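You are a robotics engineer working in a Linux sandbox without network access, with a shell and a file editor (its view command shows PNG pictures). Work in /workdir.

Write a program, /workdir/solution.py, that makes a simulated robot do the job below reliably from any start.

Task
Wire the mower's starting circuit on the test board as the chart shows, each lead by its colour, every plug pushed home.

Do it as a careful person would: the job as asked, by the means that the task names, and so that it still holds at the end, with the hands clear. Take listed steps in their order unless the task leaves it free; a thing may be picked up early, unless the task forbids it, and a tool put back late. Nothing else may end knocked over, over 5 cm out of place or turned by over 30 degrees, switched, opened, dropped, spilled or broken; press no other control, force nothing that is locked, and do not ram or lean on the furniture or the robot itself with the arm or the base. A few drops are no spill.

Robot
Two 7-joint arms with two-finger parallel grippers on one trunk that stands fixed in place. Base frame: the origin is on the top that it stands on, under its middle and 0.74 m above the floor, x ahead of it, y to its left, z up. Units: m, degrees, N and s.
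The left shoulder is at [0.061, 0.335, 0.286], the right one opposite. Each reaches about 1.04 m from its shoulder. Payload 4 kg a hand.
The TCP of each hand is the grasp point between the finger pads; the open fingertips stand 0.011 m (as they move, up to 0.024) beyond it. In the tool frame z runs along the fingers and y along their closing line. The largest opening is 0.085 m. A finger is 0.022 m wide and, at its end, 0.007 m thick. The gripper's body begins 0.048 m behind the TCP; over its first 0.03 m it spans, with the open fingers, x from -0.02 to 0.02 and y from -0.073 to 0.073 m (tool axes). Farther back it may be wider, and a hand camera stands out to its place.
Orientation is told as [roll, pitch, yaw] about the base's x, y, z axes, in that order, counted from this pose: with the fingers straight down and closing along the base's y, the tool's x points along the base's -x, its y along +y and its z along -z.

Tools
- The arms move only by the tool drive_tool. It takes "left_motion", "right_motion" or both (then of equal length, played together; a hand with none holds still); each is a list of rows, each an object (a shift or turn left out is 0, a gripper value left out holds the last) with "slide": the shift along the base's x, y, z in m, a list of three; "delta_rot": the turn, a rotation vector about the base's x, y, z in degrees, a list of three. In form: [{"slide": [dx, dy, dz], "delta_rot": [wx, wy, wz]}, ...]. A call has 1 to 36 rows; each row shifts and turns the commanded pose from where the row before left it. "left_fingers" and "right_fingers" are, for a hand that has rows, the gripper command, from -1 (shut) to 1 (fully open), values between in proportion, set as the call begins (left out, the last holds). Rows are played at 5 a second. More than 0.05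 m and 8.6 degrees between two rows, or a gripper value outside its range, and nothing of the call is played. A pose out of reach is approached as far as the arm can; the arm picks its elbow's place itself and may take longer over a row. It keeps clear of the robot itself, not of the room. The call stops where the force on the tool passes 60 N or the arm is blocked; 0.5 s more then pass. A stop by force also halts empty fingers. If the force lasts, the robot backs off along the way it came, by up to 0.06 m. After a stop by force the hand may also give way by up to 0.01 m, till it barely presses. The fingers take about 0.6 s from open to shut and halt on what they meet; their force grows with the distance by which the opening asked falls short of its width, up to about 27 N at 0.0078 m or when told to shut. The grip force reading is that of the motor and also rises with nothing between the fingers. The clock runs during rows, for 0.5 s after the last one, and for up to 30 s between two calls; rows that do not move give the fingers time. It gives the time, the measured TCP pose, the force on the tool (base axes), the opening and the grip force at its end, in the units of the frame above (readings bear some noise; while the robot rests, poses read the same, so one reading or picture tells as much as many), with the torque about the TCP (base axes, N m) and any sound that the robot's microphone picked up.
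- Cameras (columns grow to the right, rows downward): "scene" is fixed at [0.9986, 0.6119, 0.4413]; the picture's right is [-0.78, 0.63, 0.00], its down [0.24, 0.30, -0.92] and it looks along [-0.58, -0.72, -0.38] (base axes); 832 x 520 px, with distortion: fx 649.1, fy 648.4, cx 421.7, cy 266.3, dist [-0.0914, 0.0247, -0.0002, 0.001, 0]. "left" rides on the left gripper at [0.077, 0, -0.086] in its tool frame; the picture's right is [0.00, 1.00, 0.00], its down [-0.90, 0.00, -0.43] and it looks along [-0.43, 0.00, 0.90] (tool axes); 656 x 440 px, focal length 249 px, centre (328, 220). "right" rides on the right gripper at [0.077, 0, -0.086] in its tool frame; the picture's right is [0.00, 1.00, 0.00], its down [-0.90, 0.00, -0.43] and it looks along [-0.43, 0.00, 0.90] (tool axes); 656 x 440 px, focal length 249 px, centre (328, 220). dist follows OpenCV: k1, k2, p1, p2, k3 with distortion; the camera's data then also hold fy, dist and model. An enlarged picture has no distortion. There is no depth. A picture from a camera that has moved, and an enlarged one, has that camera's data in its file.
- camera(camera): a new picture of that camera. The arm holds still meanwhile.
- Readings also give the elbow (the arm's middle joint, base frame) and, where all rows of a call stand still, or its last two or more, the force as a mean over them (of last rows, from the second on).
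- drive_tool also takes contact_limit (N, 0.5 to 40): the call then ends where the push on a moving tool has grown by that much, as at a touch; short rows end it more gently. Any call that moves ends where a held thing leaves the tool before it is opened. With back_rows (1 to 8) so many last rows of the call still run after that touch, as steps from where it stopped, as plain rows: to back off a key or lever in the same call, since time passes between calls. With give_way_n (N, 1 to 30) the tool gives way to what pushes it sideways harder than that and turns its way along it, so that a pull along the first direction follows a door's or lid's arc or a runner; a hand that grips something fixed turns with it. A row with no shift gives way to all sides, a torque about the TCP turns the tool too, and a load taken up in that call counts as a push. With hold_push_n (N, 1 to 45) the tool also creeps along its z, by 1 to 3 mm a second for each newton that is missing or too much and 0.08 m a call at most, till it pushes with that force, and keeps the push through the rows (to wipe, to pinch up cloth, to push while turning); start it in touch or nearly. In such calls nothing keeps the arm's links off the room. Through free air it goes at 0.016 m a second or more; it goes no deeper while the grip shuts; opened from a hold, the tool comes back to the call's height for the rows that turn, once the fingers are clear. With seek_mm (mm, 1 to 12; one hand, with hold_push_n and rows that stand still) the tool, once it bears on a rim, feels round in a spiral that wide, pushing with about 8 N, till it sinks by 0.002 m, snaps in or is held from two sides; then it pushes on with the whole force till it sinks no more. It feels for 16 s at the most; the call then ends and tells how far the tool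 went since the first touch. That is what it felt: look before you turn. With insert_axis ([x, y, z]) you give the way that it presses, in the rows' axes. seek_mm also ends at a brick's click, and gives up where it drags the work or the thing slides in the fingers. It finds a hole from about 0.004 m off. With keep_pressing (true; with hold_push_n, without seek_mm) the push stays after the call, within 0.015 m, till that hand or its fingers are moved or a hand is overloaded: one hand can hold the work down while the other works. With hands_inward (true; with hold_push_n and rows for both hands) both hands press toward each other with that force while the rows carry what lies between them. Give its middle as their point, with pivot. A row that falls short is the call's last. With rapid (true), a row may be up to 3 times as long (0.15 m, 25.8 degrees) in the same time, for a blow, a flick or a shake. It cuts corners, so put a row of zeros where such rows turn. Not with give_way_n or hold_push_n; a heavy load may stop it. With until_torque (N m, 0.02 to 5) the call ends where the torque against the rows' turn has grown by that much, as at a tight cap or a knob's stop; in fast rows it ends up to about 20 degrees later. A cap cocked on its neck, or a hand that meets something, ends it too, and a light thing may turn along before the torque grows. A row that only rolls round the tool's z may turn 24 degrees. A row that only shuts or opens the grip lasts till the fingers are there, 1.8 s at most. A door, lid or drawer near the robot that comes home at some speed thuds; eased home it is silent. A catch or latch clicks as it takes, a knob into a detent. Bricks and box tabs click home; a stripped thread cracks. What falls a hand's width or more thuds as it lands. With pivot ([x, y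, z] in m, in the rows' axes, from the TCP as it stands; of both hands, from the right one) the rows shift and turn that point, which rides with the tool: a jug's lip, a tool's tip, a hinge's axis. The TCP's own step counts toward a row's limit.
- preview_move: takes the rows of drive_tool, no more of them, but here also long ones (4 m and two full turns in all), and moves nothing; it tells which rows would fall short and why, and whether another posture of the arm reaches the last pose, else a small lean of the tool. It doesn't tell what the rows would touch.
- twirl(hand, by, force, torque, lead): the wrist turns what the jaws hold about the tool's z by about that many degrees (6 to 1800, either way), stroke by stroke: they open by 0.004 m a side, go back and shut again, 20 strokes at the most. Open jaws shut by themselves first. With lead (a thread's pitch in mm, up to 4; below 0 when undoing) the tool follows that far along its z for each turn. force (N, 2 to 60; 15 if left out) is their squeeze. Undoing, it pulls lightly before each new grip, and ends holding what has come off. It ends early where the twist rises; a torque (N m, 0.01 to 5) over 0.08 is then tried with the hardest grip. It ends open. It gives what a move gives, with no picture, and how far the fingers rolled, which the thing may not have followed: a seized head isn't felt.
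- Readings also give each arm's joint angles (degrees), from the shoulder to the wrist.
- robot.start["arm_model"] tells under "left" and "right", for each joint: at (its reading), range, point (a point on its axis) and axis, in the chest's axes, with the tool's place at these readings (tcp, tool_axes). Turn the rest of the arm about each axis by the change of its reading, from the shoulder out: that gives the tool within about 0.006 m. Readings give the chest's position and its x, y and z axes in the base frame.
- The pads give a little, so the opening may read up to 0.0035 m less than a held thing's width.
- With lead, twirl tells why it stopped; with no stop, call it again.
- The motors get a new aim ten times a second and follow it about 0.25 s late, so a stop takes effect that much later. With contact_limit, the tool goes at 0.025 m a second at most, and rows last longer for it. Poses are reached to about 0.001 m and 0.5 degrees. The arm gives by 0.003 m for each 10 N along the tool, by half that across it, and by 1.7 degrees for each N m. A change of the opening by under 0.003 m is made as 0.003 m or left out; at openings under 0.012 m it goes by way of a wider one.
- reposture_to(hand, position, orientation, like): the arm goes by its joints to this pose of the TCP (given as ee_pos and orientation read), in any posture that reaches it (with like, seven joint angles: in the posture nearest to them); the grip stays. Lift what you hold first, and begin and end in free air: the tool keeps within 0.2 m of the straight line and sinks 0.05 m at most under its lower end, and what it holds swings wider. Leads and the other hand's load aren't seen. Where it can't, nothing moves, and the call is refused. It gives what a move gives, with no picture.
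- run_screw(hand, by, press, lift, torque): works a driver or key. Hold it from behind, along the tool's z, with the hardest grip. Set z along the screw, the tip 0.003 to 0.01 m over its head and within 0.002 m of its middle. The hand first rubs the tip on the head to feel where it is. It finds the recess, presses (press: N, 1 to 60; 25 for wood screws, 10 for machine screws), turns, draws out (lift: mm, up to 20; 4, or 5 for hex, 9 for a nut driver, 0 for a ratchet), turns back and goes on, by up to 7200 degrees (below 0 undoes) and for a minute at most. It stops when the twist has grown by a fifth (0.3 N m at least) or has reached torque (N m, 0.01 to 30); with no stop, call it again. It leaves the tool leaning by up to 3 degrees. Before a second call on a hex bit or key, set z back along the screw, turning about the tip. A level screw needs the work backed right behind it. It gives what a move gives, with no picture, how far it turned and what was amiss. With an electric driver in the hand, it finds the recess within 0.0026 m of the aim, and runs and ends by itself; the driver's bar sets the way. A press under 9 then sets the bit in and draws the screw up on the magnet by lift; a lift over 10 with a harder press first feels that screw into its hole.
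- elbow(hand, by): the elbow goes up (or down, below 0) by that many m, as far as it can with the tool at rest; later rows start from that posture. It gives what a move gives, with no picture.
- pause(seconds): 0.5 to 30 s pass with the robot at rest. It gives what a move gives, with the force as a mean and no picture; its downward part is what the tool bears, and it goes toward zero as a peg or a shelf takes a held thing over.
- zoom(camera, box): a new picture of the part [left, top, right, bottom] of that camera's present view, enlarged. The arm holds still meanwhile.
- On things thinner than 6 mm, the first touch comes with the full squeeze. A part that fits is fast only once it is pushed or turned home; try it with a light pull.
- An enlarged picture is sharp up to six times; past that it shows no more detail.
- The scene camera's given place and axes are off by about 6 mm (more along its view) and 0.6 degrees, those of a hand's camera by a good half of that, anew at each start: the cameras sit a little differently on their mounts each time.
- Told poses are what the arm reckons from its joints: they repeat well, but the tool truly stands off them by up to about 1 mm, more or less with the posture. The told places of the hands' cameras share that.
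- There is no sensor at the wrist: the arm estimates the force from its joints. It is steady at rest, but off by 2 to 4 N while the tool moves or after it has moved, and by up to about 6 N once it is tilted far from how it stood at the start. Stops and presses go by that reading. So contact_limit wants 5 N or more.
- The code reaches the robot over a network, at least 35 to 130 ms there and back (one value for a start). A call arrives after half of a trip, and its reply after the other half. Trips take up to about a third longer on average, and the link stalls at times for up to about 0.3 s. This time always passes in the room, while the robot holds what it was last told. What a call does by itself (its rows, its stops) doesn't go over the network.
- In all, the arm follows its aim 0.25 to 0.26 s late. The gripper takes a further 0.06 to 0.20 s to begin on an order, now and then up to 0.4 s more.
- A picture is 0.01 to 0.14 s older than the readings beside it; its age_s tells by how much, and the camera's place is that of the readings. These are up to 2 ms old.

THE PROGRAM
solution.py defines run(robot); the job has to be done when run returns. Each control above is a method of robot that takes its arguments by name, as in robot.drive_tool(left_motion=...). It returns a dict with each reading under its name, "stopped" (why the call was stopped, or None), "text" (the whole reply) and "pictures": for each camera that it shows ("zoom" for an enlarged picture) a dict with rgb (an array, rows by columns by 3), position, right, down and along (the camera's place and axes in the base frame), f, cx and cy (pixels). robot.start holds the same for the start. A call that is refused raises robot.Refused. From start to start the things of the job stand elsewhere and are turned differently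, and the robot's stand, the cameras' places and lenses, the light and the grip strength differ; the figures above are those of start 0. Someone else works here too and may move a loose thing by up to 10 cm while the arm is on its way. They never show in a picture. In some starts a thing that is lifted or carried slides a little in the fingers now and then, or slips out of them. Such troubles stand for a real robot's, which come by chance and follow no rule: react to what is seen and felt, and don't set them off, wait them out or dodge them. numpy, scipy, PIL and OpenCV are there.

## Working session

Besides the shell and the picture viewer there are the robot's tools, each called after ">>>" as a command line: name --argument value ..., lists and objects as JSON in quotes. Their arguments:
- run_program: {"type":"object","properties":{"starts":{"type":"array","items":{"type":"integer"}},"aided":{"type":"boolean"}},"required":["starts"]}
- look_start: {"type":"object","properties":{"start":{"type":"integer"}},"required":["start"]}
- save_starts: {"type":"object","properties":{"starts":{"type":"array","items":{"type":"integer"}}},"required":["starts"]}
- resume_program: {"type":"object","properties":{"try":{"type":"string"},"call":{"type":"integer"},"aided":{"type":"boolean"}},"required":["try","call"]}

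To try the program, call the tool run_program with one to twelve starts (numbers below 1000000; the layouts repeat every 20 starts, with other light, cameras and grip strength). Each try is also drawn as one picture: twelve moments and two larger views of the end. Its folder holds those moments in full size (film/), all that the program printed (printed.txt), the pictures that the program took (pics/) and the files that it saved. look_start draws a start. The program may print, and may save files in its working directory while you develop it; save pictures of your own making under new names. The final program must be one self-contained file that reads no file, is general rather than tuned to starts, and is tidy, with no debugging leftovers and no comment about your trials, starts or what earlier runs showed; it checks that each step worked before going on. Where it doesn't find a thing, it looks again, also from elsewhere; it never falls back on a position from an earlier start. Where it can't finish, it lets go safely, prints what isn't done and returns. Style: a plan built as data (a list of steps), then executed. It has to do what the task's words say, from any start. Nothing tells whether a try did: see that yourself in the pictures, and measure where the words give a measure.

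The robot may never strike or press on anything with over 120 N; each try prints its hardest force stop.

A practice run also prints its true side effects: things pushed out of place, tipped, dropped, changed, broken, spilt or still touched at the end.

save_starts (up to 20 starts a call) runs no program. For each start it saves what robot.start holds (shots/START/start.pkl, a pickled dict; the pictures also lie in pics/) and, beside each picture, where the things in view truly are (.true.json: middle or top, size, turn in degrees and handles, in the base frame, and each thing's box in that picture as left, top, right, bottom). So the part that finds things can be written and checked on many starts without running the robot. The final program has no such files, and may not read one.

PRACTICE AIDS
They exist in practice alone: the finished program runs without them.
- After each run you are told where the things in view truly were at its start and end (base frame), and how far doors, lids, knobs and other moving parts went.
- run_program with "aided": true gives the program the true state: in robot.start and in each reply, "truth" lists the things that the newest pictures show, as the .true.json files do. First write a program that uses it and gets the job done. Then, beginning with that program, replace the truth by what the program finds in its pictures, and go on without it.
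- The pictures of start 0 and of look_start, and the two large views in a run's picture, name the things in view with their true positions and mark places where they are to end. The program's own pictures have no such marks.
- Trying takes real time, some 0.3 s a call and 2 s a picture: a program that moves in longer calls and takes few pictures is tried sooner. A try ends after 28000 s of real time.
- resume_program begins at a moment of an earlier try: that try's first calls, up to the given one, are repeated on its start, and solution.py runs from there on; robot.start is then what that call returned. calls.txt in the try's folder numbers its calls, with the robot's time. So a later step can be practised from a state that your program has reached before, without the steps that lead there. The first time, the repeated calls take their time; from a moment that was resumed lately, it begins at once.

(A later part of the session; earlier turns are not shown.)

```bash
cd /workdir && cat src/d_rig.py
```

```text
# ---------------------------------------------------------------------------------------------
# Moving and looking
# ---------------------------------------------------------------------------------------------

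class Rig:
    """The robot, with what it last told and what is known of its cameras and its room."""

    def __init__(self, robot):
        self.robot, self.told = robot, dict(robot.start)
        self.arms = {hand: Arm(robot.start, hand) for hand in HANDS}
        self.room = Room(self.arms)
        self.mounts = {hand: np.zeros(6) for hand in HANDS}
        self.random = np.random.default_rng(0)
        self.sounds = ""  # all that the microphone has picked up
        self.lenses = {}  # each hand's camera, placed in the tool's frame
        for hand in HANDS:
            picture, (position, rotation) = robot.start["pictures"][hand], self.pose(hand)
            self.lenses[hand] = {**picture, "position": (picture["position"] - position) @ rotation,
                                 **{name: picture[name] @ rotation for name in ("right", "down", "along")}}

    def call(self, name, **arguments):
        try:
            reply = getattr(self.robot, name)(**arguments)
        except self.robot.Refused as refusal:
            raise Trouble(f"{name} was refused: {refusal}") from refusal
        self.told.update(reply)
        self.sounds += str(reply.get("heard", ""))
        return reply

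    def pose(self, hand):
        turn = Rotation.from_euler("xyz", self.told[f"{hand}_orientation"], degrees=True)
        return np.array(self.told[f"{hand}_ee_pos"]), turn.as_matrix() * [-1, 1, -1]

    def joints(self, hand):
        return np.radians(self.told[f"{hand}_joint angles"])

    def opening(self, hand):
        return self.told[f"{hand}_opening"]

    def force(self, hand):
        return np.array(self.told[f"{hand}_ft_force"])

    # ---- straight moves ----

    def drive(self, hand, poses, step=0.02, opening=None, **options):
        """Moves the tool straight through these poses, by at most step a row."""
        (position, rotation), rows = self.pose(hand), []
        for goal, aim in poses:
            shift, turn = goal - position, Rotation.from_matrix(aim @ rotation.T).as_rotvec(degrees=True)
            count = int(max(np.linalg.norm(shift) / step, np.linalg.norm(turn) / 7)) + 1
            rows += [{"slide": (shift / count).tolist(), "delta_rot": (turn / count).tolist()}] * count
            position, rotation = goal, aim
        if opening is not None:
            options[f"{hand}_fingers"] = opening / 0.0425 - 1
        for first in range(0, len(rows), 36):
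            reply = self.call("drive_tool", **{f"{hand}_motion": rows[first:first + 36]}, **options)
            if reply["stopped"]:
                break
        return reply

    def settle(self, hand, pose):
        """Brings the tool to this pose from above, and makes good what it then misses by."""
        position, rotation = pose
        self.drive(hand, [(position + 0.002 * UP, rotation), pose], step=0.004)
        for _ in range(2):
            if np.linalg.norm((self.pose(hand)[0] - position)[:2]) > 0.0005:
                self.drive(hand, [pose])
        note("   settle mm", 1000 * (self.pose(hand)[0] - position))

    def shift(self, hand, by, **options):
        position, rotation = self.pose(hand)
        return self.drive(hand, [(position + by, rotation)], **options)

    def nudge(self, hand, by):
        """Shifts the tool's aim, which may lie inside what it presses on, and waits for the force to settle."""
        count = int(np.linalg.norm(by) / 0.0015) + 1
        self.call("drive_tool", **{f"{hand}_motion": [{"slide": (by / count).tolist()}] * min(count, 33) + [{}] * 3})

    def set_fingers(self, hand, opening):
        return self.call("drive_tool", **{f"{hand}_motion": [{}] * 3, f"{hand}_fingers": opening / 0.0425 - 1})

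    # ---- moves by the joints ----

    def hop(self, hand, joints):
        """A short move by the joints."""
        position, rotation, _, _ = self.arms[hand].forward(joints)
        orientation = Rotation.from_matrix(rotation * [-1, 1, -1]).as_euler("xyz", degrees=True)
        reply = self.call("reposture_to", hand=hand, position=position.tolist(), orientation=orientation.tolist(),
                          like=np.degrees(joints).tolist())
        if reply["stopped"] or np.linalg.norm(self.pose(hand)[0] - position) > 0.01:
            raise Trouble(f"the {hand} arm didn't get there ({reply['stopped']})")

    def travel(self, hand, goal):
        """Takes the empty hand to these joint angles by a way that keeps high and clear of things."""
        arm, start, room = self.arms[hand], self.joints(hand), copy.copy(self.room)
        if np.abs(goal - start).max() < DEG:
            return
        room.arms = {name: self.arms[name].capsules(self.joints(name)) for name in HANDS}
        balls, times = hand_balls(self.opening(hand)), np.linspace(0, 1, 51)
        straight, bulge = start + times[:, None] * (goal - start), np.interp(times, [0, 0.12, 0.88, 1], [0, 1, 1, 0])

        def costs(detours):
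            ways = straight + bulge[:, None] * detours[:, None]
            position, rotation, pivots, _ = arm.forward(ways)
            lowest = (carried(position, rotation, balls[:, :3])[..., 2] - balls[:, 3]).min(-1)
            cost = room.hand_cost(hand, position, rotation, balls, 0.03) + 0.2 * arm.strain(ways)
            cost += room.link_cost(hand, arm.shoulder, pivots[..., 3, :], pivots[..., 5, :])
            cost += (np.maximum(0.2 - lowest, 0) / 0.12) ** 2
            cost = np.where(np.cumprod(np.isinf(cost), 1), 3, np.minimum(cost, 1e4))  # a tight start may be left
            return cost.mean(1) + 0.3 * np.linalg.norm(detours, axis=1) + 0.1 * detours.any(1)

        detours = self.random.normal(size=(90, 7)) * self.random.uniform(0, 0.6, (90, 1))
        detours[:5] = np.outer([0, 0.1, 0.2, 0.35, 0.5], [0, -1, 0, 0, 0, 0.5, 0])
        for spread in (0.15, 0.06, 0):
            cost = costs(detours)
            best = detours[np.argsort(cost)[:4]]
            detours = np.r_[best, np.repeat(best, 10, 0) + self.random.normal(size=(40, 7)) * spread]
        if cost.min() > 100:
            raise Trouble(f"no clear way for the {hand} arm")
        way = straight + bulge[:, None] * best[0]
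        corners = way[[0, 6, 44, 50]] if best[0].any() else way[[0, 50]]
        for a, b in zip(corners, corners[1:]):
            count = int(np.max(np.abs(b - a) * [1, 1, 1, 1, 0.8, 0.8, 0.4]) / (40 * DEG)) + 1
            for joints in np.linspace(a, b, count + 1)[1:]:
                self.hop(hand, joints)

    def park(self, hand):
        if np.abs(self.joints(hand) - self.arms[hand].rest).max() > 10 * DEG:
            self.travel(hand, self.arms[hand].rest)

    def go(self, hand, goal):
        """Brings this hand to the joint angles, with the other one out of its way."""
        self.park(other(hand))
        self.travel(hand, goal)

    def rate(self, hand, position, rotation, cost, start=None, effort=0.0):
        """For ways of the tool (poses along the second axis) with costs so far: their costs with the
        arm's share, and the joint angles along each. effort weighs the move from start to the first pose."""
        arm, chosen = self.arms[hand], np.isfinite(cost)
        cost, result = cost.copy(), np.zeros(position.shape[:2] + (7,))
        if not chosen.any():
            return cost, result
        joints, elbow, wrist = arm.postures(position[chosen], rotation[chosen])
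        toll = arm.strain(joints) + np.tile(self.room.link_cost(hand, arm.shoulder, elbow, wrist) + 0.3 * SWIVELS ** 2, 2)
        toll /= np.sqrt(position.shape[1])
        total, links = toll[:, 0], []
        if start is not None:
            total = total + effort * np.linalg.norm((joints[:, 0] - start) * JOINT_WEIGHTS, axis=-1)
        for k in range(1, position.shape[1]):
            change = joints[:, k, :, None] - joints[:, k - 1, None]
            steps = total[:, None] + 0.5 * ((change * JOINT_WEIGHTS) ** 2).sum(-1)
            steps[np.abs(change).max(-1) > 70 * DEG] = np.inf
            links.append(steps.argmin(-1))
            total = steps.min(-1) + toll[:, k]
        rows, picks = np.arange(len(total)), [total.argmin(1)]
        for link in links[::-1]:
            picks.insert(0, link[rows, picks[0]])
        cost[chosen] += total.min(1)
        result[chosen] = joints[rows[:, None], np.arange(len(picks)), np.array(picks).T]
        return cost, result

    # ---- pictures ----

    def lens_shows(self, hand, points):
        """Which of the points the hand's camera would show now."""
        (position, rotation), lens = self.pose(hand), View(self.lenses[hand], self.mounts[hand])
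        lens.cover_with(hand_balls(self.opening(hand)))
        return lens.shows((points - position) @ rotation)

    def picture(self, hand, points=None, margin=0.0):
        """A picture from the hand's camera; with points, one enlarged on them and a margin in metres."""
        if points is None:
            picture = self.call("camera", camera=hand)["pictures"][hand]
        else:
            position, rotation = self.pose(hand)
            lens, local = View(self.lenses[hand], self.mounts[hand]), (np.atleast_2d(points) - position) @ rotation
            pixels = np.clip(lens.project(local), 0, lens.size)
            margin = margin * lens.focal[0] / np.linalg.norm(local.mean(0) - lens.eye)
            size = lens.size * np.clip(((np.ptp(pixels, axis=0) + 2 * margin) / lens.size).max(), 1 / 6, 1)
            corner = np.clip((pixels.min(0) + pixels.max(0) - size) / 2, 0, lens.size - size)
            picture = self.call("zoom", camera=hand, box=np.r_[corner, corner + size].tolist())["pictures"]["zoom"]
        (position, rotation), lens = self.pose(hand), self.lenses[hand]  # the camera is placed as the tool is told
        picture = {**picture, "position": position + rotation @ lens["position"],
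                   **{name: rotation @ lens[name] for name in ("right", "down", "along")}}
        view, balls = View(picture, self.mounts[hand]), hand_balls(self.opening(hand))
        balls[:, :3] = carried(position, rotation, balls[:, :3])
        links = self.room.posts + [link for name in HANDS for link in self.arms[name].capsules(self.joints(name))[:2]]
        view.cover_with(np.concatenate([balls] + [np.linspace([*a, r], [*b, r], 16) for a, b, r in links]))
        return view

    def look_at(self, points, distance, hands=HANDS, toward=UP, unlike=()):
        """Puts a hand's camera where it sees the points from about that far and from that side, turned
        well away from the rotations in unlike. Tells which hand."""
        slants = np.r_[[[0, 0]], grid(np.radians([15, 30, 45]), np.arange(8) * 45 * DEG)]
        slant, side, roll = np.c_[np.repeat(slants, 12, 0), np.tile(np.arange(12) * 30 * DEG, len(slants))].T
        facing = spin(2, bearing(toward)) @ spin(1, np.arccos(toward[2])) @ spin(2, side) @ spin(1, slant)
        rotation = facing @ spin(2, roll - side) @ spin(1, -10 * DEG) @ DOWNWARD  # the fingers hide the picture's foot
        eyes = points.mean(0) + distance * facing[..., 2]
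        base = 2.5 * slant ** 2
        if self.room.board is not None:
            base += 4 * np.array([hidden_by_board(self.room.board, eye, points).mean() for eye in eyes])
        for earlier in unlike:
            base += 3 * np.maximum(1.5 - Rotation.from_matrix(rotation @ earlier.T).magnitude(), 0)
        sights, options = points + np.linspace(0.15, 0.9, 8)[:, None, None, None] * (eyes[:, None] - points), []
        for hand in hands:
            lens, balls = View(self.lenses[hand], self.mounts[hand]), hand_balls(self.opening(hand))
            position = eyes - turned(rotation, lens.eye)
            pixels = lens.project((points - position[:, None]) @ rotation)
            cost = base + 4 * np.mean(~lens.inside(pixels, 8) | (pixels[..., 1] > 0.54 * lens.size[1]), 1)
            hidden = (self.room.tall_things(sights, hand) < 0.012).any(0)
            cost += 5 * hidden.mean(1)
            cost += self.room.hand_cost(hand, position, rotation, balls, 0.04)
            cost += (np.maximum(0.2 - position[:, 2], 0) / 0.05) ** 2
            cost, joints = self.rate(hand, position[:, None], rotation[:, None], cost, self.joints(hand), 0.25)
            for i in cheapest(cost, 60):
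                own = [segment_distance(sights[:, i], a, b) < r + 0.012 for a, b, r in self.arms[hand].capsules(joints[i, 0])[:2]]
                options.append((cost[i] + 5 * np.mean(np.any(own, (0, 1)) & ~hidden[i]), hand, joints[i, 0]))
        if not options:
            raise Trouble("no arm can look there")
        _, hand, joints = min(options, key=lambda option: option[0])
        self.go(hand, joints)
        return hand
```

```bash
cd /workdir && cat src/e_plan.py
```

```text
# ---------------------------------------------------------------------------------------------
# Planning how to handle a plug. A state is eight numbers: the held plug's middle, its yaw, its
# pitch (pin down) and the grip: the hand's lean over the cord; its roll, which is 0 with the camera
# toward the pin and pi with the camera toward the cord; and how far it is set back from the pin.
# A way is a row of states.
# ---------------------------------------------------------------------------------------------

UPRIGHT_GRIPS = np.r_[grid([41, 48], [0], [0]), grid([15, 23, 30, 37], [180], [0]),  # these reach a socket
                      [(15, 180, 7), (23, 180, 4.5), (30, 180, 3.5)]] * [DEG, DEG, 0.001]
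LYING_GRIPS = np.r_[UPRIGHT_GRIPS, DEG * grid([-25, 0, 25], [0], [0]), DEG * grid([-40, -20, 0], [180], [0])]
PRESSING_GRIPS = DEG * np.r_[grid([20, 30, 45, 60], [180], [0]), grid([45, 60], [0], [0])]
PROUD = 0.007  # how high a plug stands in its socket before it is pushed home
HOVER = 0.012  # the pin's height over a socket while the camera lines it up
GRIPPED = 3  # a move's first states lead up to the plug; at this one it is gripped, at the next one lifted
Move = namedtuple("Move", "cost hand states joints")
NO_MOVE = Move(np.inf, None, None, None)


def plug_frames(states):
    return spin(2, states[..., 3]) @ spin(1, states[..., 4])


def tool_poses(states):
    """The tool's positions and rotations. The pads' lowest corners reach just past the plug's axis."""
    frame, lean = plug_frames(states), states[..., 5]
    rotation = frame @ spin(1, -lean) @ DOWNWARD @ spin(2, states[..., 6])
    ahead = np.sign(lean) * (0.009 - PAD_HALF * np.cos(lean)) - states[..., 7]
    height = PAD_HALF * np.abs(np.sin(lean)) + 0.001 - PLUG_RADIUS
    tip = states[..., :3] + ahead[..., None] * frame[..., 0] + height[..., None] * frame[..., 2]
    return tip - rotation @ FINGERTIP, rotation


def state_of(plug):
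    return np.r_[plug.middle, bearing(plug.axis), -np.arcsin(plug.axis[2]), 0, 0, 0]


def upright(hole):
    return np.r_[hole + UP * PLUG_FACE, 0, np.pi / 2, 0, 0, 0]


def stands_up(state):
    return state[4] > 60 * DEG


def moved(states, by):
    return states + np.concatenate([by, np.zeros(np.shape(by)[:-1] + (5,))], -1)


def raised(states, height):
    return moved(states, height * UP)


def tail(states):
    """Where the cord can begin to bend."""
    return states[..., :3] - 0.05 * plug_frames(states)[..., 0]


def carry(starts, ends, hanging):
    """Ways from each start to each end, turning either way where the turn is wide. They pass at several heights;
    with hanging, so high that the lead hangs free and then comes to lie behind the plug.
    Gives the ways and, for each, which start and end it joins."""
    rises = [0.0] if hanging else [0.01, 0.05, 0.1]
    pairs = grid(np.arange(len(starts)), np.arange(len(ends)), np.arange(len(rises)), [0, 1])
    first, last = starts[pairs[:, 0]], ends[pairs[:, 1]].copy()
    turn = wrap(last[:, 3] - first[:, 3])
    turn -= 2 * np.pi * np.sign(turn) * pairs[:, 3]
    last[:, 3] = first[:, 3] + turn
    t = np.linspace(0, 1, 10 if hanging else 8)
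    ways = first[:, None] + t[:, None] * (last - first)[:, None]
    if hanging:
        share = np.array([0, 0, 0, 0.1, 0.5, 0.9, 1, 1, 1, 1])
        behind = np.array([0, 0, 0, 0, 0.07, 0.14, 0.14, 0.1, 0.04, 0])[:, None] * heading(last[:, None, 3])[..., :2]
        ways[:, 1:-1, 2] = [0.2, 0.32, 0.44, 0.48, 0.44, 0.32, 0.22, 0.12]
    else:
        share, behind = np.clip(1.3 * t - 0.15, 0, 1), 0
        level = np.maximum(first[:, 2], last[:, 2]) + np.take(rises, pairs[:, 2])
        ways[:, 1:-1, 2] = level[:, None]
        ways[:, 1, 2] = np.minimum(level, first[:, 2] + 0.09)
    ways[..., :2] = first[:, None, :2] + share[:, None] * (last - first)[:, None, :2] - behind
    kept = (pairs[:, 3] == 0) | ((np.abs(turn) > np.pi) & (np.abs(turn) < 240 * DEG))
    return ways[kept], pairs[kept, 0], pairs[kept, 1]


def best_move(moves):
    return min([NO_MOVE, *moves], key=lambda move: move.cost)


class Planner:
    """Plans the moves of one plug of a lead, given the state of its other plug, if that is known.
    whim is how much chance has a say, so that a move that failed isn't simply made again."""

    def __init__(self, rig, table, colour, length, partner, whim):
        self.rig, self.room, self.table, self.colour = rig, rig.room, table, colour
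        self.length, self.partner, self.whim = length, partner, whim
        self.anchored = partner is not None and stands_up(partner)

    def chance(self, count):
        return self.rig.random.uniform(0, self.whim, count)

    def shortfall(self, states):
        """By how much the cord is too short to reach to these states without pulling."""
        if self.partner is None:
            return np.full(states.shape[:-1], -1.0)
        return np.linalg.norm(tail(states) - tail(self.partner), axis=-1) + 0.11 - self.length

    def trailing(self, state):
        """Where a plug that lies in this state may be expected once its partner is in its socket."""
        away = (state - self.partner)[:3] * [1, 1, 0]
        reach = np.sqrt((self.length - 0.085) ** 2 - (self.partner[2] + 0.04) ** 2) - 0.03
        middle = self.partner[:2] + unit(away)[:2] * min(np.linalg.norm(away), reach)
        return np.r_[middle, PLUG_RADIUS, bearing(2 * unit(away) + heading(state[3])), 0, 0, 0, 0]

    def rate(self, hand, ways, cost=0.0, start=None):
        """The ways' costs with the hand's, the arm's and the cord's share, and the joint angles along them."""
        shortfall = self.shortfall(ways).max(1)
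        cost = cost + (2 * crowding(0.02 - shortfall, 0.05) if self.anchored else 8 * np.maximum(shortfall, 0))
        position, rotation = tool_poses(ways)
        feasible = np.isfinite(cost)
        nearness = self.room.hand_cost(hand, position[feasible], rotation[feasible], hand_balls(OPEN))
        cost[feasible] += nearness.max(1) + nearness.mean(1)
        return self.rig.rate(hand, position, rotation, cost, start, 0.03)

    def approach(self, states):
        """Ways up to a plug: to one that stands, along the fingers; to one that lies, by two places that give
        the camera a clear sight of it, then over it and down."""
        if stands_up(states[0]):
            back = np.array([0.06, 0.055, 0.03, 0])[:, None] * tool_poses(states)[1][:, None, :, 2]
            return moved(states[:, None], np.outer([0.06, 0.01, 0, 0], UP) - back)
        aside = heading(states[:, 3] + np.pi / 2)
        aside *= 0.035 * np.sign((aside[:, :2] * (states[:, :2] - self.room.board[:2])).sum(1))[:, None]
        over = moved(states, 0.065 * UP - 0.0175 * (1 + np.cos(states[:, 6:7])) * heading(states[:, 3]))
        return np.stack([moved(over, aside), over, raised(states, 0.04), states], 1)

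    def carry_cost(self, ways):
        """The cost of twisting the cord and of passing close over the board."""
        inner = ways[:, 1:-1]
        ends = inner[..., None, :3] + np.outer([0, PLUG_TIP], [1, 0, 0]) @ transposed(plug_frames(inner))
        clearance = self.room.low_things(ends).min((1, 2)) - PLUG_RADIUS
        return 0.15 * (ways[:, -1, 3] - ways[:, 0, 3]) ** 2 + 2 * crowding(clearance - 0.005, 0.03)

    def grips(self, hand, state, grips, count, seating=False):
        """The best few states of the hand at the plug in this state, their own costs and their whole costs.
        With seating, the hand brings the plug there; else it comes to take it."""
        turns = np.arange(24) * 15 * DEG if stands_up(state) else span(14 * DEG, 7 * DEG)
        turn = np.tile(turns, len(grips))
        states = np.c_[state[:5] + np.outer(turn, np.eye(5)[3]), np.repeat(grips, len(turns), 0)]
        costs = self.chance(len(states)) + 0.6 * (states[:, 7] > 0)
        if not stands_up(state):
            costs += 8 * turn ** 2 + 0.3 * np.abs(states[:, 5])
        elif self.partner is not None:  # the cord should leave away from the hand
            costs += 0.8 * np.maximum(np.cos(turn - bearing(self.partner[:3] - state[:3])) + 0.2, 0) ** 2
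        ways = np.stack([raised(states, 0.05), states], 1) if seating else self.approach(states)
        totals = self.rate(hand, ways, costs)[0]
        best = cheapest(totals, count)
        return states[best], costs[best], totals[best]

    def seats(self, hand, socket, grip, count):
        return self.grips(hand, raised(upright(self.room.socket(socket)), PROUD), [grip], count, seating=True)

    def best_way(self, hand, starts, ends, drop, cost=0.0, hanging=False):
        """The best move that takes the plug at one of the starts and brings it down by drop to one of the ends."""
        (starts, start_costs), (ends, end_costs) = starts[:2], ends[:2]
        if not len(starts) or not len(ends):
            return NO_MOVE
        ways, first, last = carry(raised(starts, 0.04), raised(ends, drop), hanging)
        costs = cost + start_costs[first] + end_costs[last] + self.carry_cost(ways)
        ways = np.concatenate([self.approach(starts[first]), ways, raised(ways[:, -1:], -drop)], 1)
        costs, joints = self.rate(hand, ways, costs, self.rig.joints(hand))
        return Move(costs.min(), hand, ways[costs.argmin()], joints[costs.argmin()])

    def to_socket(self, state, socket):
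        """The best move of the plug from this state straight into the socket."""
        moves, drop = [], PLUG_TIP - PLUG_FACE - PROUD + HOVER + 0.015
        for hand in HANDS:
            for grip in UPRIGHT_GRIPS:
                starts = self.grips(hand, state, [grip], 2)
                if len(starts[0]):
                    cost = 3 * (grip[0] - 30 * DEG) ** 2  # a level hand pushes poorly
                    moves.append(self.best_way(hand, starts, self.seats(hand, socket, grip, 10), drop, cost))
        return best_move(moves)

    def to_standing(self, socket):
        """The best move of an empty hand up to the plug in this socket, for pushing it."""
        moves = []
        for hand in HANDS:
            states, costs, _ = self.grips(hand, raised(upright(self.room.socket(socket)), 2 * PROUD), PRESSING_GRIPS, 20)
            if len(states):
                ways = self.approach(states)
                costs, joints = self.rate(hand, ways, costs + 2 * (states[:, 5] - 55 * DEG) ** 2, self.rig.joints(hand))
                moves.append(Move(costs.min(), hand, ways[costs.argmin()], joints[costs.argmin()]))
        return best_move(moves)

    def ease(self, state, socket):
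        """A quick guess at the cost of the best move from this state straight into the socket."""
        costs = [np.inf]
        for hand in HANDS:
            for grip in UPRIGHT_GRIPS:
                start, end = self.grips(hand, state, [grip], 1)[2], self.seats(hand, socket, grip, 1)[2]
                costs += list(start + end) if len(start) and len(end) else []
        return min(costs)

    def onward(self, spots, socket):
        """For each spot, the cost of going on from there into the socket, also if the plug turns a little."""
        costs = np.full(len(spots), np.inf)
        for hand in HANDS:
            for grip in UPRIGHT_GRIPS:
                seat = self.seats(hand, socket, grip, 1)[2]
                if len(seat):
                    gripped = np.c_[spots[:, :5], np.tile(grip, (len(spots), 1))][:, None]
                    gripped = gripped + np.outer([-12 * DEG, 0, 12 * DEG], np.eye(8)[3])
                    costs = np.minimum(costs, self.rate(hand, gripped)[0] + seat)
        return costs

    def bare_spots(self, yaws):
        """States of the plug on bare table, with these yaws."""
        places = placed(self.room.board, grid(span(0.2, 0.02), span(0.6, 0.02), [PLUG_RADIUS]))
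        places = places[self.table.free_round(places, self.colour) > 0.02]
        return np.c_[np.repeat(places, len(yaws), 0), np.tile(grid(yaws, [0], [0], [0], [0]), (len(places), 1))]

    def room_along(self, spots, distances):
        """How far the table is bare round the plug's line, at these distances ahead of it."""
        points = spots[:, None, :3] + np.array(distances)[:, None] * heading(spots[:, 3:4])
        return self.table.free_round(points, self.colour).min(1)

    def to_spot(self, state, socket):
        """The best move of the plug to a spot, with its cord at ease, from where it can go into the socket."""
        spots = self.bare_spots(span(45 * DEG, 15 * DEG))
        costs = 2 * spots[:, 3] ** 2 + 2 * np.linalg.norm(spots[:, :3] - state[:3], axis=1)
        spots[:, 3] += bearing(spots[:, :3] - (state if self.partner is None else self.partner)[:3])
        costs += 2 * crowding(self.room_along(spots, [-0.04, -0.015, 0.015]) - 0.012, 0.035)
        shortfall = self.shortfall(spots)
        costs += 10 * np.abs(shortfall + 0.02) + (crowding(0.005 - shortfall, 0.01) if self.anchored else 0)
        best = cheapest(costs, 1000)
        return self.lay(state, spots[best], costs[best] + self.onward(spots[best], socket))

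    def lay_out(self, state, sockets):
        """The best move that lifts the whole lead by this plug and lays it out on bare table."""
        spots = self.bare_spots(np.arange(24) * 15 * DEG)
        costs = 6 * crowding(self.room_along(spots, np.linspace(-0.24, 0.03, 10)) - 0.01, 0.07)
        best = cheapest(costs, 1500)
        spots, costs, onward = spots[best], costs[best], 8
        far_ends = spots[:, :3] - 0.18 * heading(spots[:, 3])
        for socket in sockets:
            distance = np.linalg.norm(far_ends - self.room.socket(socket), axis=1)
            onward = np.minimum(onward, 0.5 * self.onward(spots, socket) + 20 * np.maximum(distance - 0.22, 0))
        return self.lay(state, spots, costs + onward, hanging=True)

    def lay(self, state, spots, costs, hanging=False):
        """The best move of the plug from this state to one of the spots, which have these costs."""
        best, left, moves = [], costs + self.chance(len(costs)), []
        while len(best) < 40 and np.isfinite(left).any():  # the cheapest spots that differ from one another
            best.append(left.argmin())
            change = spots - spots[best[-1]]
            left[(np.linalg.norm(change[:, :2], axis=1) < 0.03) & (np.abs(wrap(change[:, 3])) < 25 * DEG)] = np.inf
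        for hand in HANDS if best else ():
            starts = self.grips(hand, state, UPRIGHT_GRIPS if stands_up(state) else LYING_GRIPS, 8)
            for start, cost in zip(*starts[:2]):
                ends = np.c_[spots[best, :5], np.tile(start[5:], (len(best), 1))]
                few = cheapest(self.rate(hand, ends[:, None], costs[best])[0], 8)
                moves.append(self.best_way(hand, (start[None], cost[None]), (ends[few], costs[best][few]), 0.04, 0, hanging))
        return best_move(moves)
```

```bash
cd /workdir && cat src/e_touch.py
```

```text
# ---------------------------------------------------------------------------------------------
# Handling a plug
# ---------------------------------------------------------------------------------------------

# Where the pin is tried, from where the hole is thought to be: away from the hand, and aside.
PECKS = 0.001 * np.array([(0, 0), (0, 0), (1.6, 0), (-1.6, 0), (0, 1.5), (0, -1.5), (3.2, 0), (-3.2, 0),
                          (1.8, 1.7), (-1.8, -1.7), (1.8, -1.7), (-1.8, 1.7), (4.8, 0), (-4.8, 0)])
# The pin's round that pushes a cord off a socket: away from the hand, and aside.
SWEEP = np.array([(0, 0), (14, 0), (7, 10), (-10, 10), (-22, 0), (-10, -10), (7, -10), (14, 0)]) * 0.001
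SHOULDER = PLUG_FACE + 0.013  # how high a plug's shoulder stands over its socket when it is home


class Grasp:
    """One hand's work on one plug, along a planned move."""

    def __init__(self, rig, move, colour):
        self.rig, self.room, self.move, self.hand, self.colour = rig, rig.room, move, move.hand, colour
        self.held = None  # the plug in the tool's frame
        self.trail = []  # the joint angles by which it has been carried
        self.near = False  # whether the fingers may be round a plug

    def plug(self):
        position, rotation = self.rig.pose(self.hand)
        return Plug(self.held.score, position + rotation @ self.held.middle, rotation @ self.held.axis)

    def picture(self, plug, margin):
        return self.rig.picture(self.hand, plug_ends(plug), margin)

    def is_clear(self, pose):
        return np.isfinite(self.room.hand_cost(self.hand, *pose, hand_balls(OPEN)))

    # ---- taking it ----

    def reach(self):
        """Brings the open fingers round the plug, and gives the plug."""
        rig, states = self.rig, self.move.states
        rig.go(self.hand, self.move.joints[0])
        plug = Plug(0, states[GRIPPED, :3], plug_frames(states[GRIPPED])[:, 0])
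        if stands_up(states[GRIPPED]):
            self.near = True
            rig.drive(self.hand, [tool_poses(state) for state in states[1:GRIPPED]])
            if rig.drive(self.hand, [tool_poses(states[GRIPPED])], step=0.003, contact_limit=12)["stopped"]:
                raise Trouble("something is in the way to its plug")
            return plug
        plug, self.near = self.look_closely(plug), True
        return plug if self.descend(self.state_at(plug)) < 0.0025 else self.plough(plug)

    def look_closely(self, expected):
        """Measures the lying plug from two places close by."""
        views = [self.picture(expected, 0.025)]
        self.rig.drive(self.hand, [tool_poses(self.move.states[1])])
        views.append(self.picture(expected, 0.025))
        spotted = [plug for view in views for plug in spot_near(view, self.colour, self.room.board, expected.middle, 0.012, 1)
                   if plug.axis @ expected.axis > 0.85 and plug.score > 0.56]
        plugs = [fit_plug(views, self.colour, plug, spin(2, bearing(plug.axis)), (0.004, 0.0015, 0.003, 0.1, 0.12))
                 for plug in spotted + [expected]]
        plug = max(plugs, key=lambda plug: plug.score - 8 * np.linalg.norm(plug.middle - expected.middle))
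        note("close", [round(float(p.score), 2) for p in spotted], round(plug.score, 2), 1000 * (plug.middle - expected.middle))
        if plug.score < (0.22 if spotted else 0.5):
            raise Stuck("its plug isn't where it was seen")
        dev_compare(self, "lying", plug)
        return plug

    def state_at(self, plug):
        """The planned grip, fitted to the plug as it was measured."""
        planned, state = self.move.states[GRIPPED], state_of(plug)
        yaw = state[3] + np.clip(wrap(planned[3] - state[3]), -14 * DEG, 14 * DEG)
        return np.r_[state[:2], max(state[2], PLUG_RADIUS), yaw, np.clip(state[4], -0.2, 0.2), planned[5:]]

    def descend(self, state):
        """Lowers the hand into this state, and tells how high above it the fingers were stopped."""
        self.rig.drive(self.hand, [tool_poses(raised(state, height)) for height in (0.025, 0.016)])
        self.rig.drive(self.hand, [tool_poses(state)], step=0.0015, contact_limit=7)
        gap = (self.rig.pose(self.hand)[0] - tool_poses(state)[0])[2]
        note("   gap mm", 1000 * gap)
        return gap

    def plough(self, plug):
        """Where something lies close beside the plug: sets the fingers down further along and pushes it aside."""
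        rig, hand, state = self.rig, self.hand, self.state_at(plug)
        for along in (0.028, 0.05, -0.04):
            landing = moved(state, along * heading(state[3]))
            if self.is_clear(tool_poses(landing)):
                rig.shift(hand, 0.015 * UP)
                if self.descend(landing) < 0.0025:
                    rig.drive(hand, [tool_poses(raised(state, 0.001))], step=0.002, contact_limit=10)
                    plug = fit_plug([self.picture(plug, 0.015)], self.colour, plug, plug_frames(state), (0.005, 0.002, 0.001, 0.1, 0.03))
                    dev_compare(self, "ploughed", plug)
                    rig.drive(hand, [tool_poses(self.state_at(plug))], step=0.002, contact_limit=7)
                    return plug
        rig.shift(hand, 0.015 * UP)
        if self.descend(state) > 0.005:
            raise Stuck("there is no room for the fingers beside its plug")
        return plug

    def take(self):
        """Grips the plug and lifts it."""
        rig, hand, plug = self.rig, self.hand, self.reach()
        rig.set_fingers(hand, 0.0)
        if rig.opening(hand) > 0.0135:  # a cord lies alongside: grip above it
            rig.set_fingers(hand, OPEN)
            rig.shift(hand, 0.0035 * UP)
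            rig.set_fingers(hand, 0.0)
        if abs(rig.opening(hand) - 0.0118) > 0.0017:
            raise Stuck(f"the fingers shut to {rig.opening(hand):.4f} m, which isn't a plug alone")
        position, rotation = rig.pose(hand)
        in_plane = np.array([1, 0, 1])
        self.held = Plug(plug.score, (plug.middle - position) @ rotation * in_plane, unit(plug.axis @ rotation * in_plane))
        rig.shift(hand, UP * 0.04, step=0.005)
        self.trail = [rig.joints(hand)]
        self.measure()

    def check_hold(self):
        if self.rig.opening(self.hand) < 0.009:
            self.held = None
            raise Trouble("its plug slipped out of the fingers")

    def measure(self):
        """Makes sure of the plug in the fingers and measures how it sits there. Tells whether it showed clearly."""
        self.check_hold()
        (position, rotation), plug = self.rig.pose(self.hand), self.plug()
        view = self.picture(plug, 0.01)
        dev_compare(self, "prior", plug)
        plug = fit_held(view, self.colour, plug, rotation[:, 1])
        dev_compare(self, "held", plug)
        if plug.score > 0.87:
            self.held = Plug(plug.score, (plug.middle - position) @ rotation, plug.axis @ rotation)
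        return plug.score > 0.87

    # ---- carrying it ----

    def carry(self):
        """Carries the plug along the move, short of its last state."""
        for joints in self.move.joints[GRIPPED + 2:-1]:
            self.rig.hop(self.hand, joints)
            self.trail.append(joints)
            self.check_hold()

    def pose_for(self, middle, axis):
        """The tool's pose, turned least from its present one, that puts the held plug there."""
        rotation = self.rig.pose(self.hand)[1]
        rotation = Rotation.align_vectors(axis, rotation @ self.held.axis)[0].as_matrix() @ rotation
        return middle - rotation @ self.held.middle, rotation

    def lower(self, state):
        """Lowers the plug, from just above, into this state or till it touches."""
        position, rotation = tool_poses(state)
        self.rig.drive(self.hand, [(position + 0.015 * UP, rotation)])
        self.rig.drive(self.hand, [(position + 0.001 * UP, rotation)], step=0.0015, contact_limit=7)
        self.held = None

    def put_back(self):
        """Takes the plug back the way it came; where that fails, sets it down where it is."""
        try:
            self.rig.shift(self.hand, 0.02 * UP)
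            for joints in self.trail[::-1]:
                self.rig.hop(self.hand, joints)
            self.lower(self.move.states[GRIPPED])
        except Trouble:
            self.rig.shift(self.hand, -UP * (self.plug().middle[2] - PLUG_RADIUS), step=0.005, contact_limit=7)

    def let_go(self):
        """Puts back what the hand still holds, opens the fingers and draws them back."""
        rig, hand = self.rig, self.hand
        if self.held is not None:
            self.put_back()
        if self.near:
            self.held, self.near = None, False
            rig.set_fingers(hand, OPEN)
            position, rotation = rig.pose(hand)
            poses = [(position - back * rotation[:, 2] + 0.01 * UP, rotation) for back in (0.03, 0.05, 0.07)]
            poses = poses[:1] + [pose for pose in poses[1:] if self.is_clear(pose)]
            rig.drive(hand, poses + [(poses[-1][0] + 0.05 * UP, rotation)], step=0.008)

    # ---- plugging it in ----

    def depth(self, hole):
        return (hole - plug_ends(self.plug())[1])[2]

    def level_axes(self):
        """The level directions away from the hand and aside."""
        rotation = self.rig.pose(self.hand)[1]
        return np.array([unit(rotation[:, 2] * [1, 1, 0]), rotation[:, 1]])

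    def sight_hole(self, socket):
        """Holds the plug upright over the socket, measures it and gives where the camera shows the hole."""
        hole = self.room.socket(socket)
        self.rig.drive(self.hand, [self.pose_for(hole + UP * (PLUG_TIP + HOVER), -UP)])
        self.measure()
        seen, score = find_socket(self.rig.picture(self.hand, hole, 0.015), hole)
        note("socket", round(score, 2), 1000 * (seen - hole))
        return seen if score > 0.3 else hole

    def sweep(self, hole):
        """Pushes aside, with the pin, a cord that may lie on the socket."""
        rig, hand = self.rig, self.hand
        position, rotation = self.pose_for(hole + UP * (PLUG_TIP + 0.0015), -UP)
        places = position + SWEEP @ self.level_axes()
        rig.drive(hand, [(places[0], rotation)], step=0.002, contact_limit=6)
        rig.drive(hand, [(place, rotation) for place in places if self.is_clear((place, rotation))], step=0.004, contact_limit=8)
        rig.shift(hand, HOVER * UP)

    def is_in(self, hole, depth):
        """Whether the pin is this deep in the hole, as the arm tells it and as a picture shows it."""
        if self.depth(hole) < depth:
            return False
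        clear, plug = self.measure(), self.plug()
        note("   in?", clear, 1000 * self.depth(hole), 1000 * (plug_ends(plug)[1] - hole)[:2], np.degrees(np.arccos(-plug.axis[2])))
        return self.depth(hole) > (depth if clear else 0.006) and -plug.axis[2] > np.cos(9 * DEG)

    def press(self, force, travel):
        """Presses down with this force, giving way to side loads, till a plug snaps home or the hand has sunk by
        travel; then eases off. Tells whether it snapped."""
        rig, hand = self.rig, self.hand
        start, rest, snaps = rig.pose(hand)[0], rig.force(hand), rig.sounds.count("snap")
        aim = start.copy()
        for _ in range(8):
            load, position = rig.force(hand) - rest, rig.pose(hand)[0]
            note("      load", load, 1000 * (position - start), rig.opening(hand))
            if rig.sounds.count("snap") > snaps or start[2] - position[2] > travel:
                break
            give = np.clip((position[2] - aim[2] + 0.003) / (max(load[2], 0) + 3), 0.0003, 0.001)
            step = np.r_[0.0003 * np.clip(load[:2], -8, 8), -np.clip(give * (force - load[2]), 0, 0.009)]
            rig.nudge(hand, step)
            aim += step
        rig.nudge(hand, rig.pose(hand)[0] - aim)
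        note("   pressed", force, "snap" if rig.sounds.count("snap") > snaps else "-", rig.force(hand) - rest)
        return rig.sounds.count("snap") > snaps

    def insert(self, socket, sweep):
        """Lines the plug up over the socket, feels for the hole and pushes the pin in as far as the grip allows.
        Gives where the hole is, and whether the plug has snapped home."""
        rig, hand, hole = self.rig, self.hand, self.sight_hole(socket)
        if sweep:
            self.sweep(hole)
            hole = self.sight_hole(socket)
        for offset in PECKS @ self.level_axes():
            rig.settle(hand, self.pose_for(hole + offset + UP * (PLUG_TIP + 0.003), -UP))
            rig.shift(hand, -UP * 0.012, step=0.0008, contact_limit=7)
            note("peck", 1000 * offset, "depth", 1000 * self.depth(hole))
            if self.is_in(hole, 0.003):
                position, rotation = rig.pose(hand)
                left = PLUG_TIP - PLUG_FACE - self.depth(hole)
                free = np.isfinite(self.room.hand_cost(hand, position - left * UP, rotation, hand_balls(2 * PLUG_RADIUS)))
                snapped = self.press(22, left + 0.002) if free else self.press(10, left - PROUD)
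                if snapped or self.is_in(hole, 0.0055):
                    place, self.held = self.plug().middle, None
                    return np.r_[(place[:2] + hole[:2]) / 2, self.room.socket(socket)[2]], snapped
            rig.shift(hand, UP * (0.005 + max(self.depth(hole), 0)), step=0.004)
            self.measure()
        raise Trouble(f"the hole of {socket} wasn't found")

    def pinch(self, place):
        """Shuts the fingers with their lowest corners just past this place, and gives the width between them."""
        rig, hand, rotation = self.rig, self.hand, self.rig.pose(self.hand)[1]
        corner = FINGERTIP - [PAD_HALF * np.sign(rotation[2, 0]), 0, 0]
        rig.set_fingers(hand, OPEN)
        rig.settle(hand, (place + 0.0025 * self.level_axes()[0] - rotation @ corner, rotation))
        rig.set_fingers(hand, 0.0)
        note("   pinch", rig.opening(hand))
        return rig.opening(hand)

    def push_home(self, hole):
        """Pushes the plug that stands in the hole by its shoulder. Tells "home", "proud" or, with no plug there, "gone"."""
        for force in (32, 42):
            if self.pinch(hole + UP * (SHOULDER + 0.006)) < 0.003:
                return "gone"
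            if self.press(force, 0.009) or 0.004 < self.pinch(hole + UP * (SHOULDER + 0.0023)) < 0.0095:
                return "home"
        return "proud"
```

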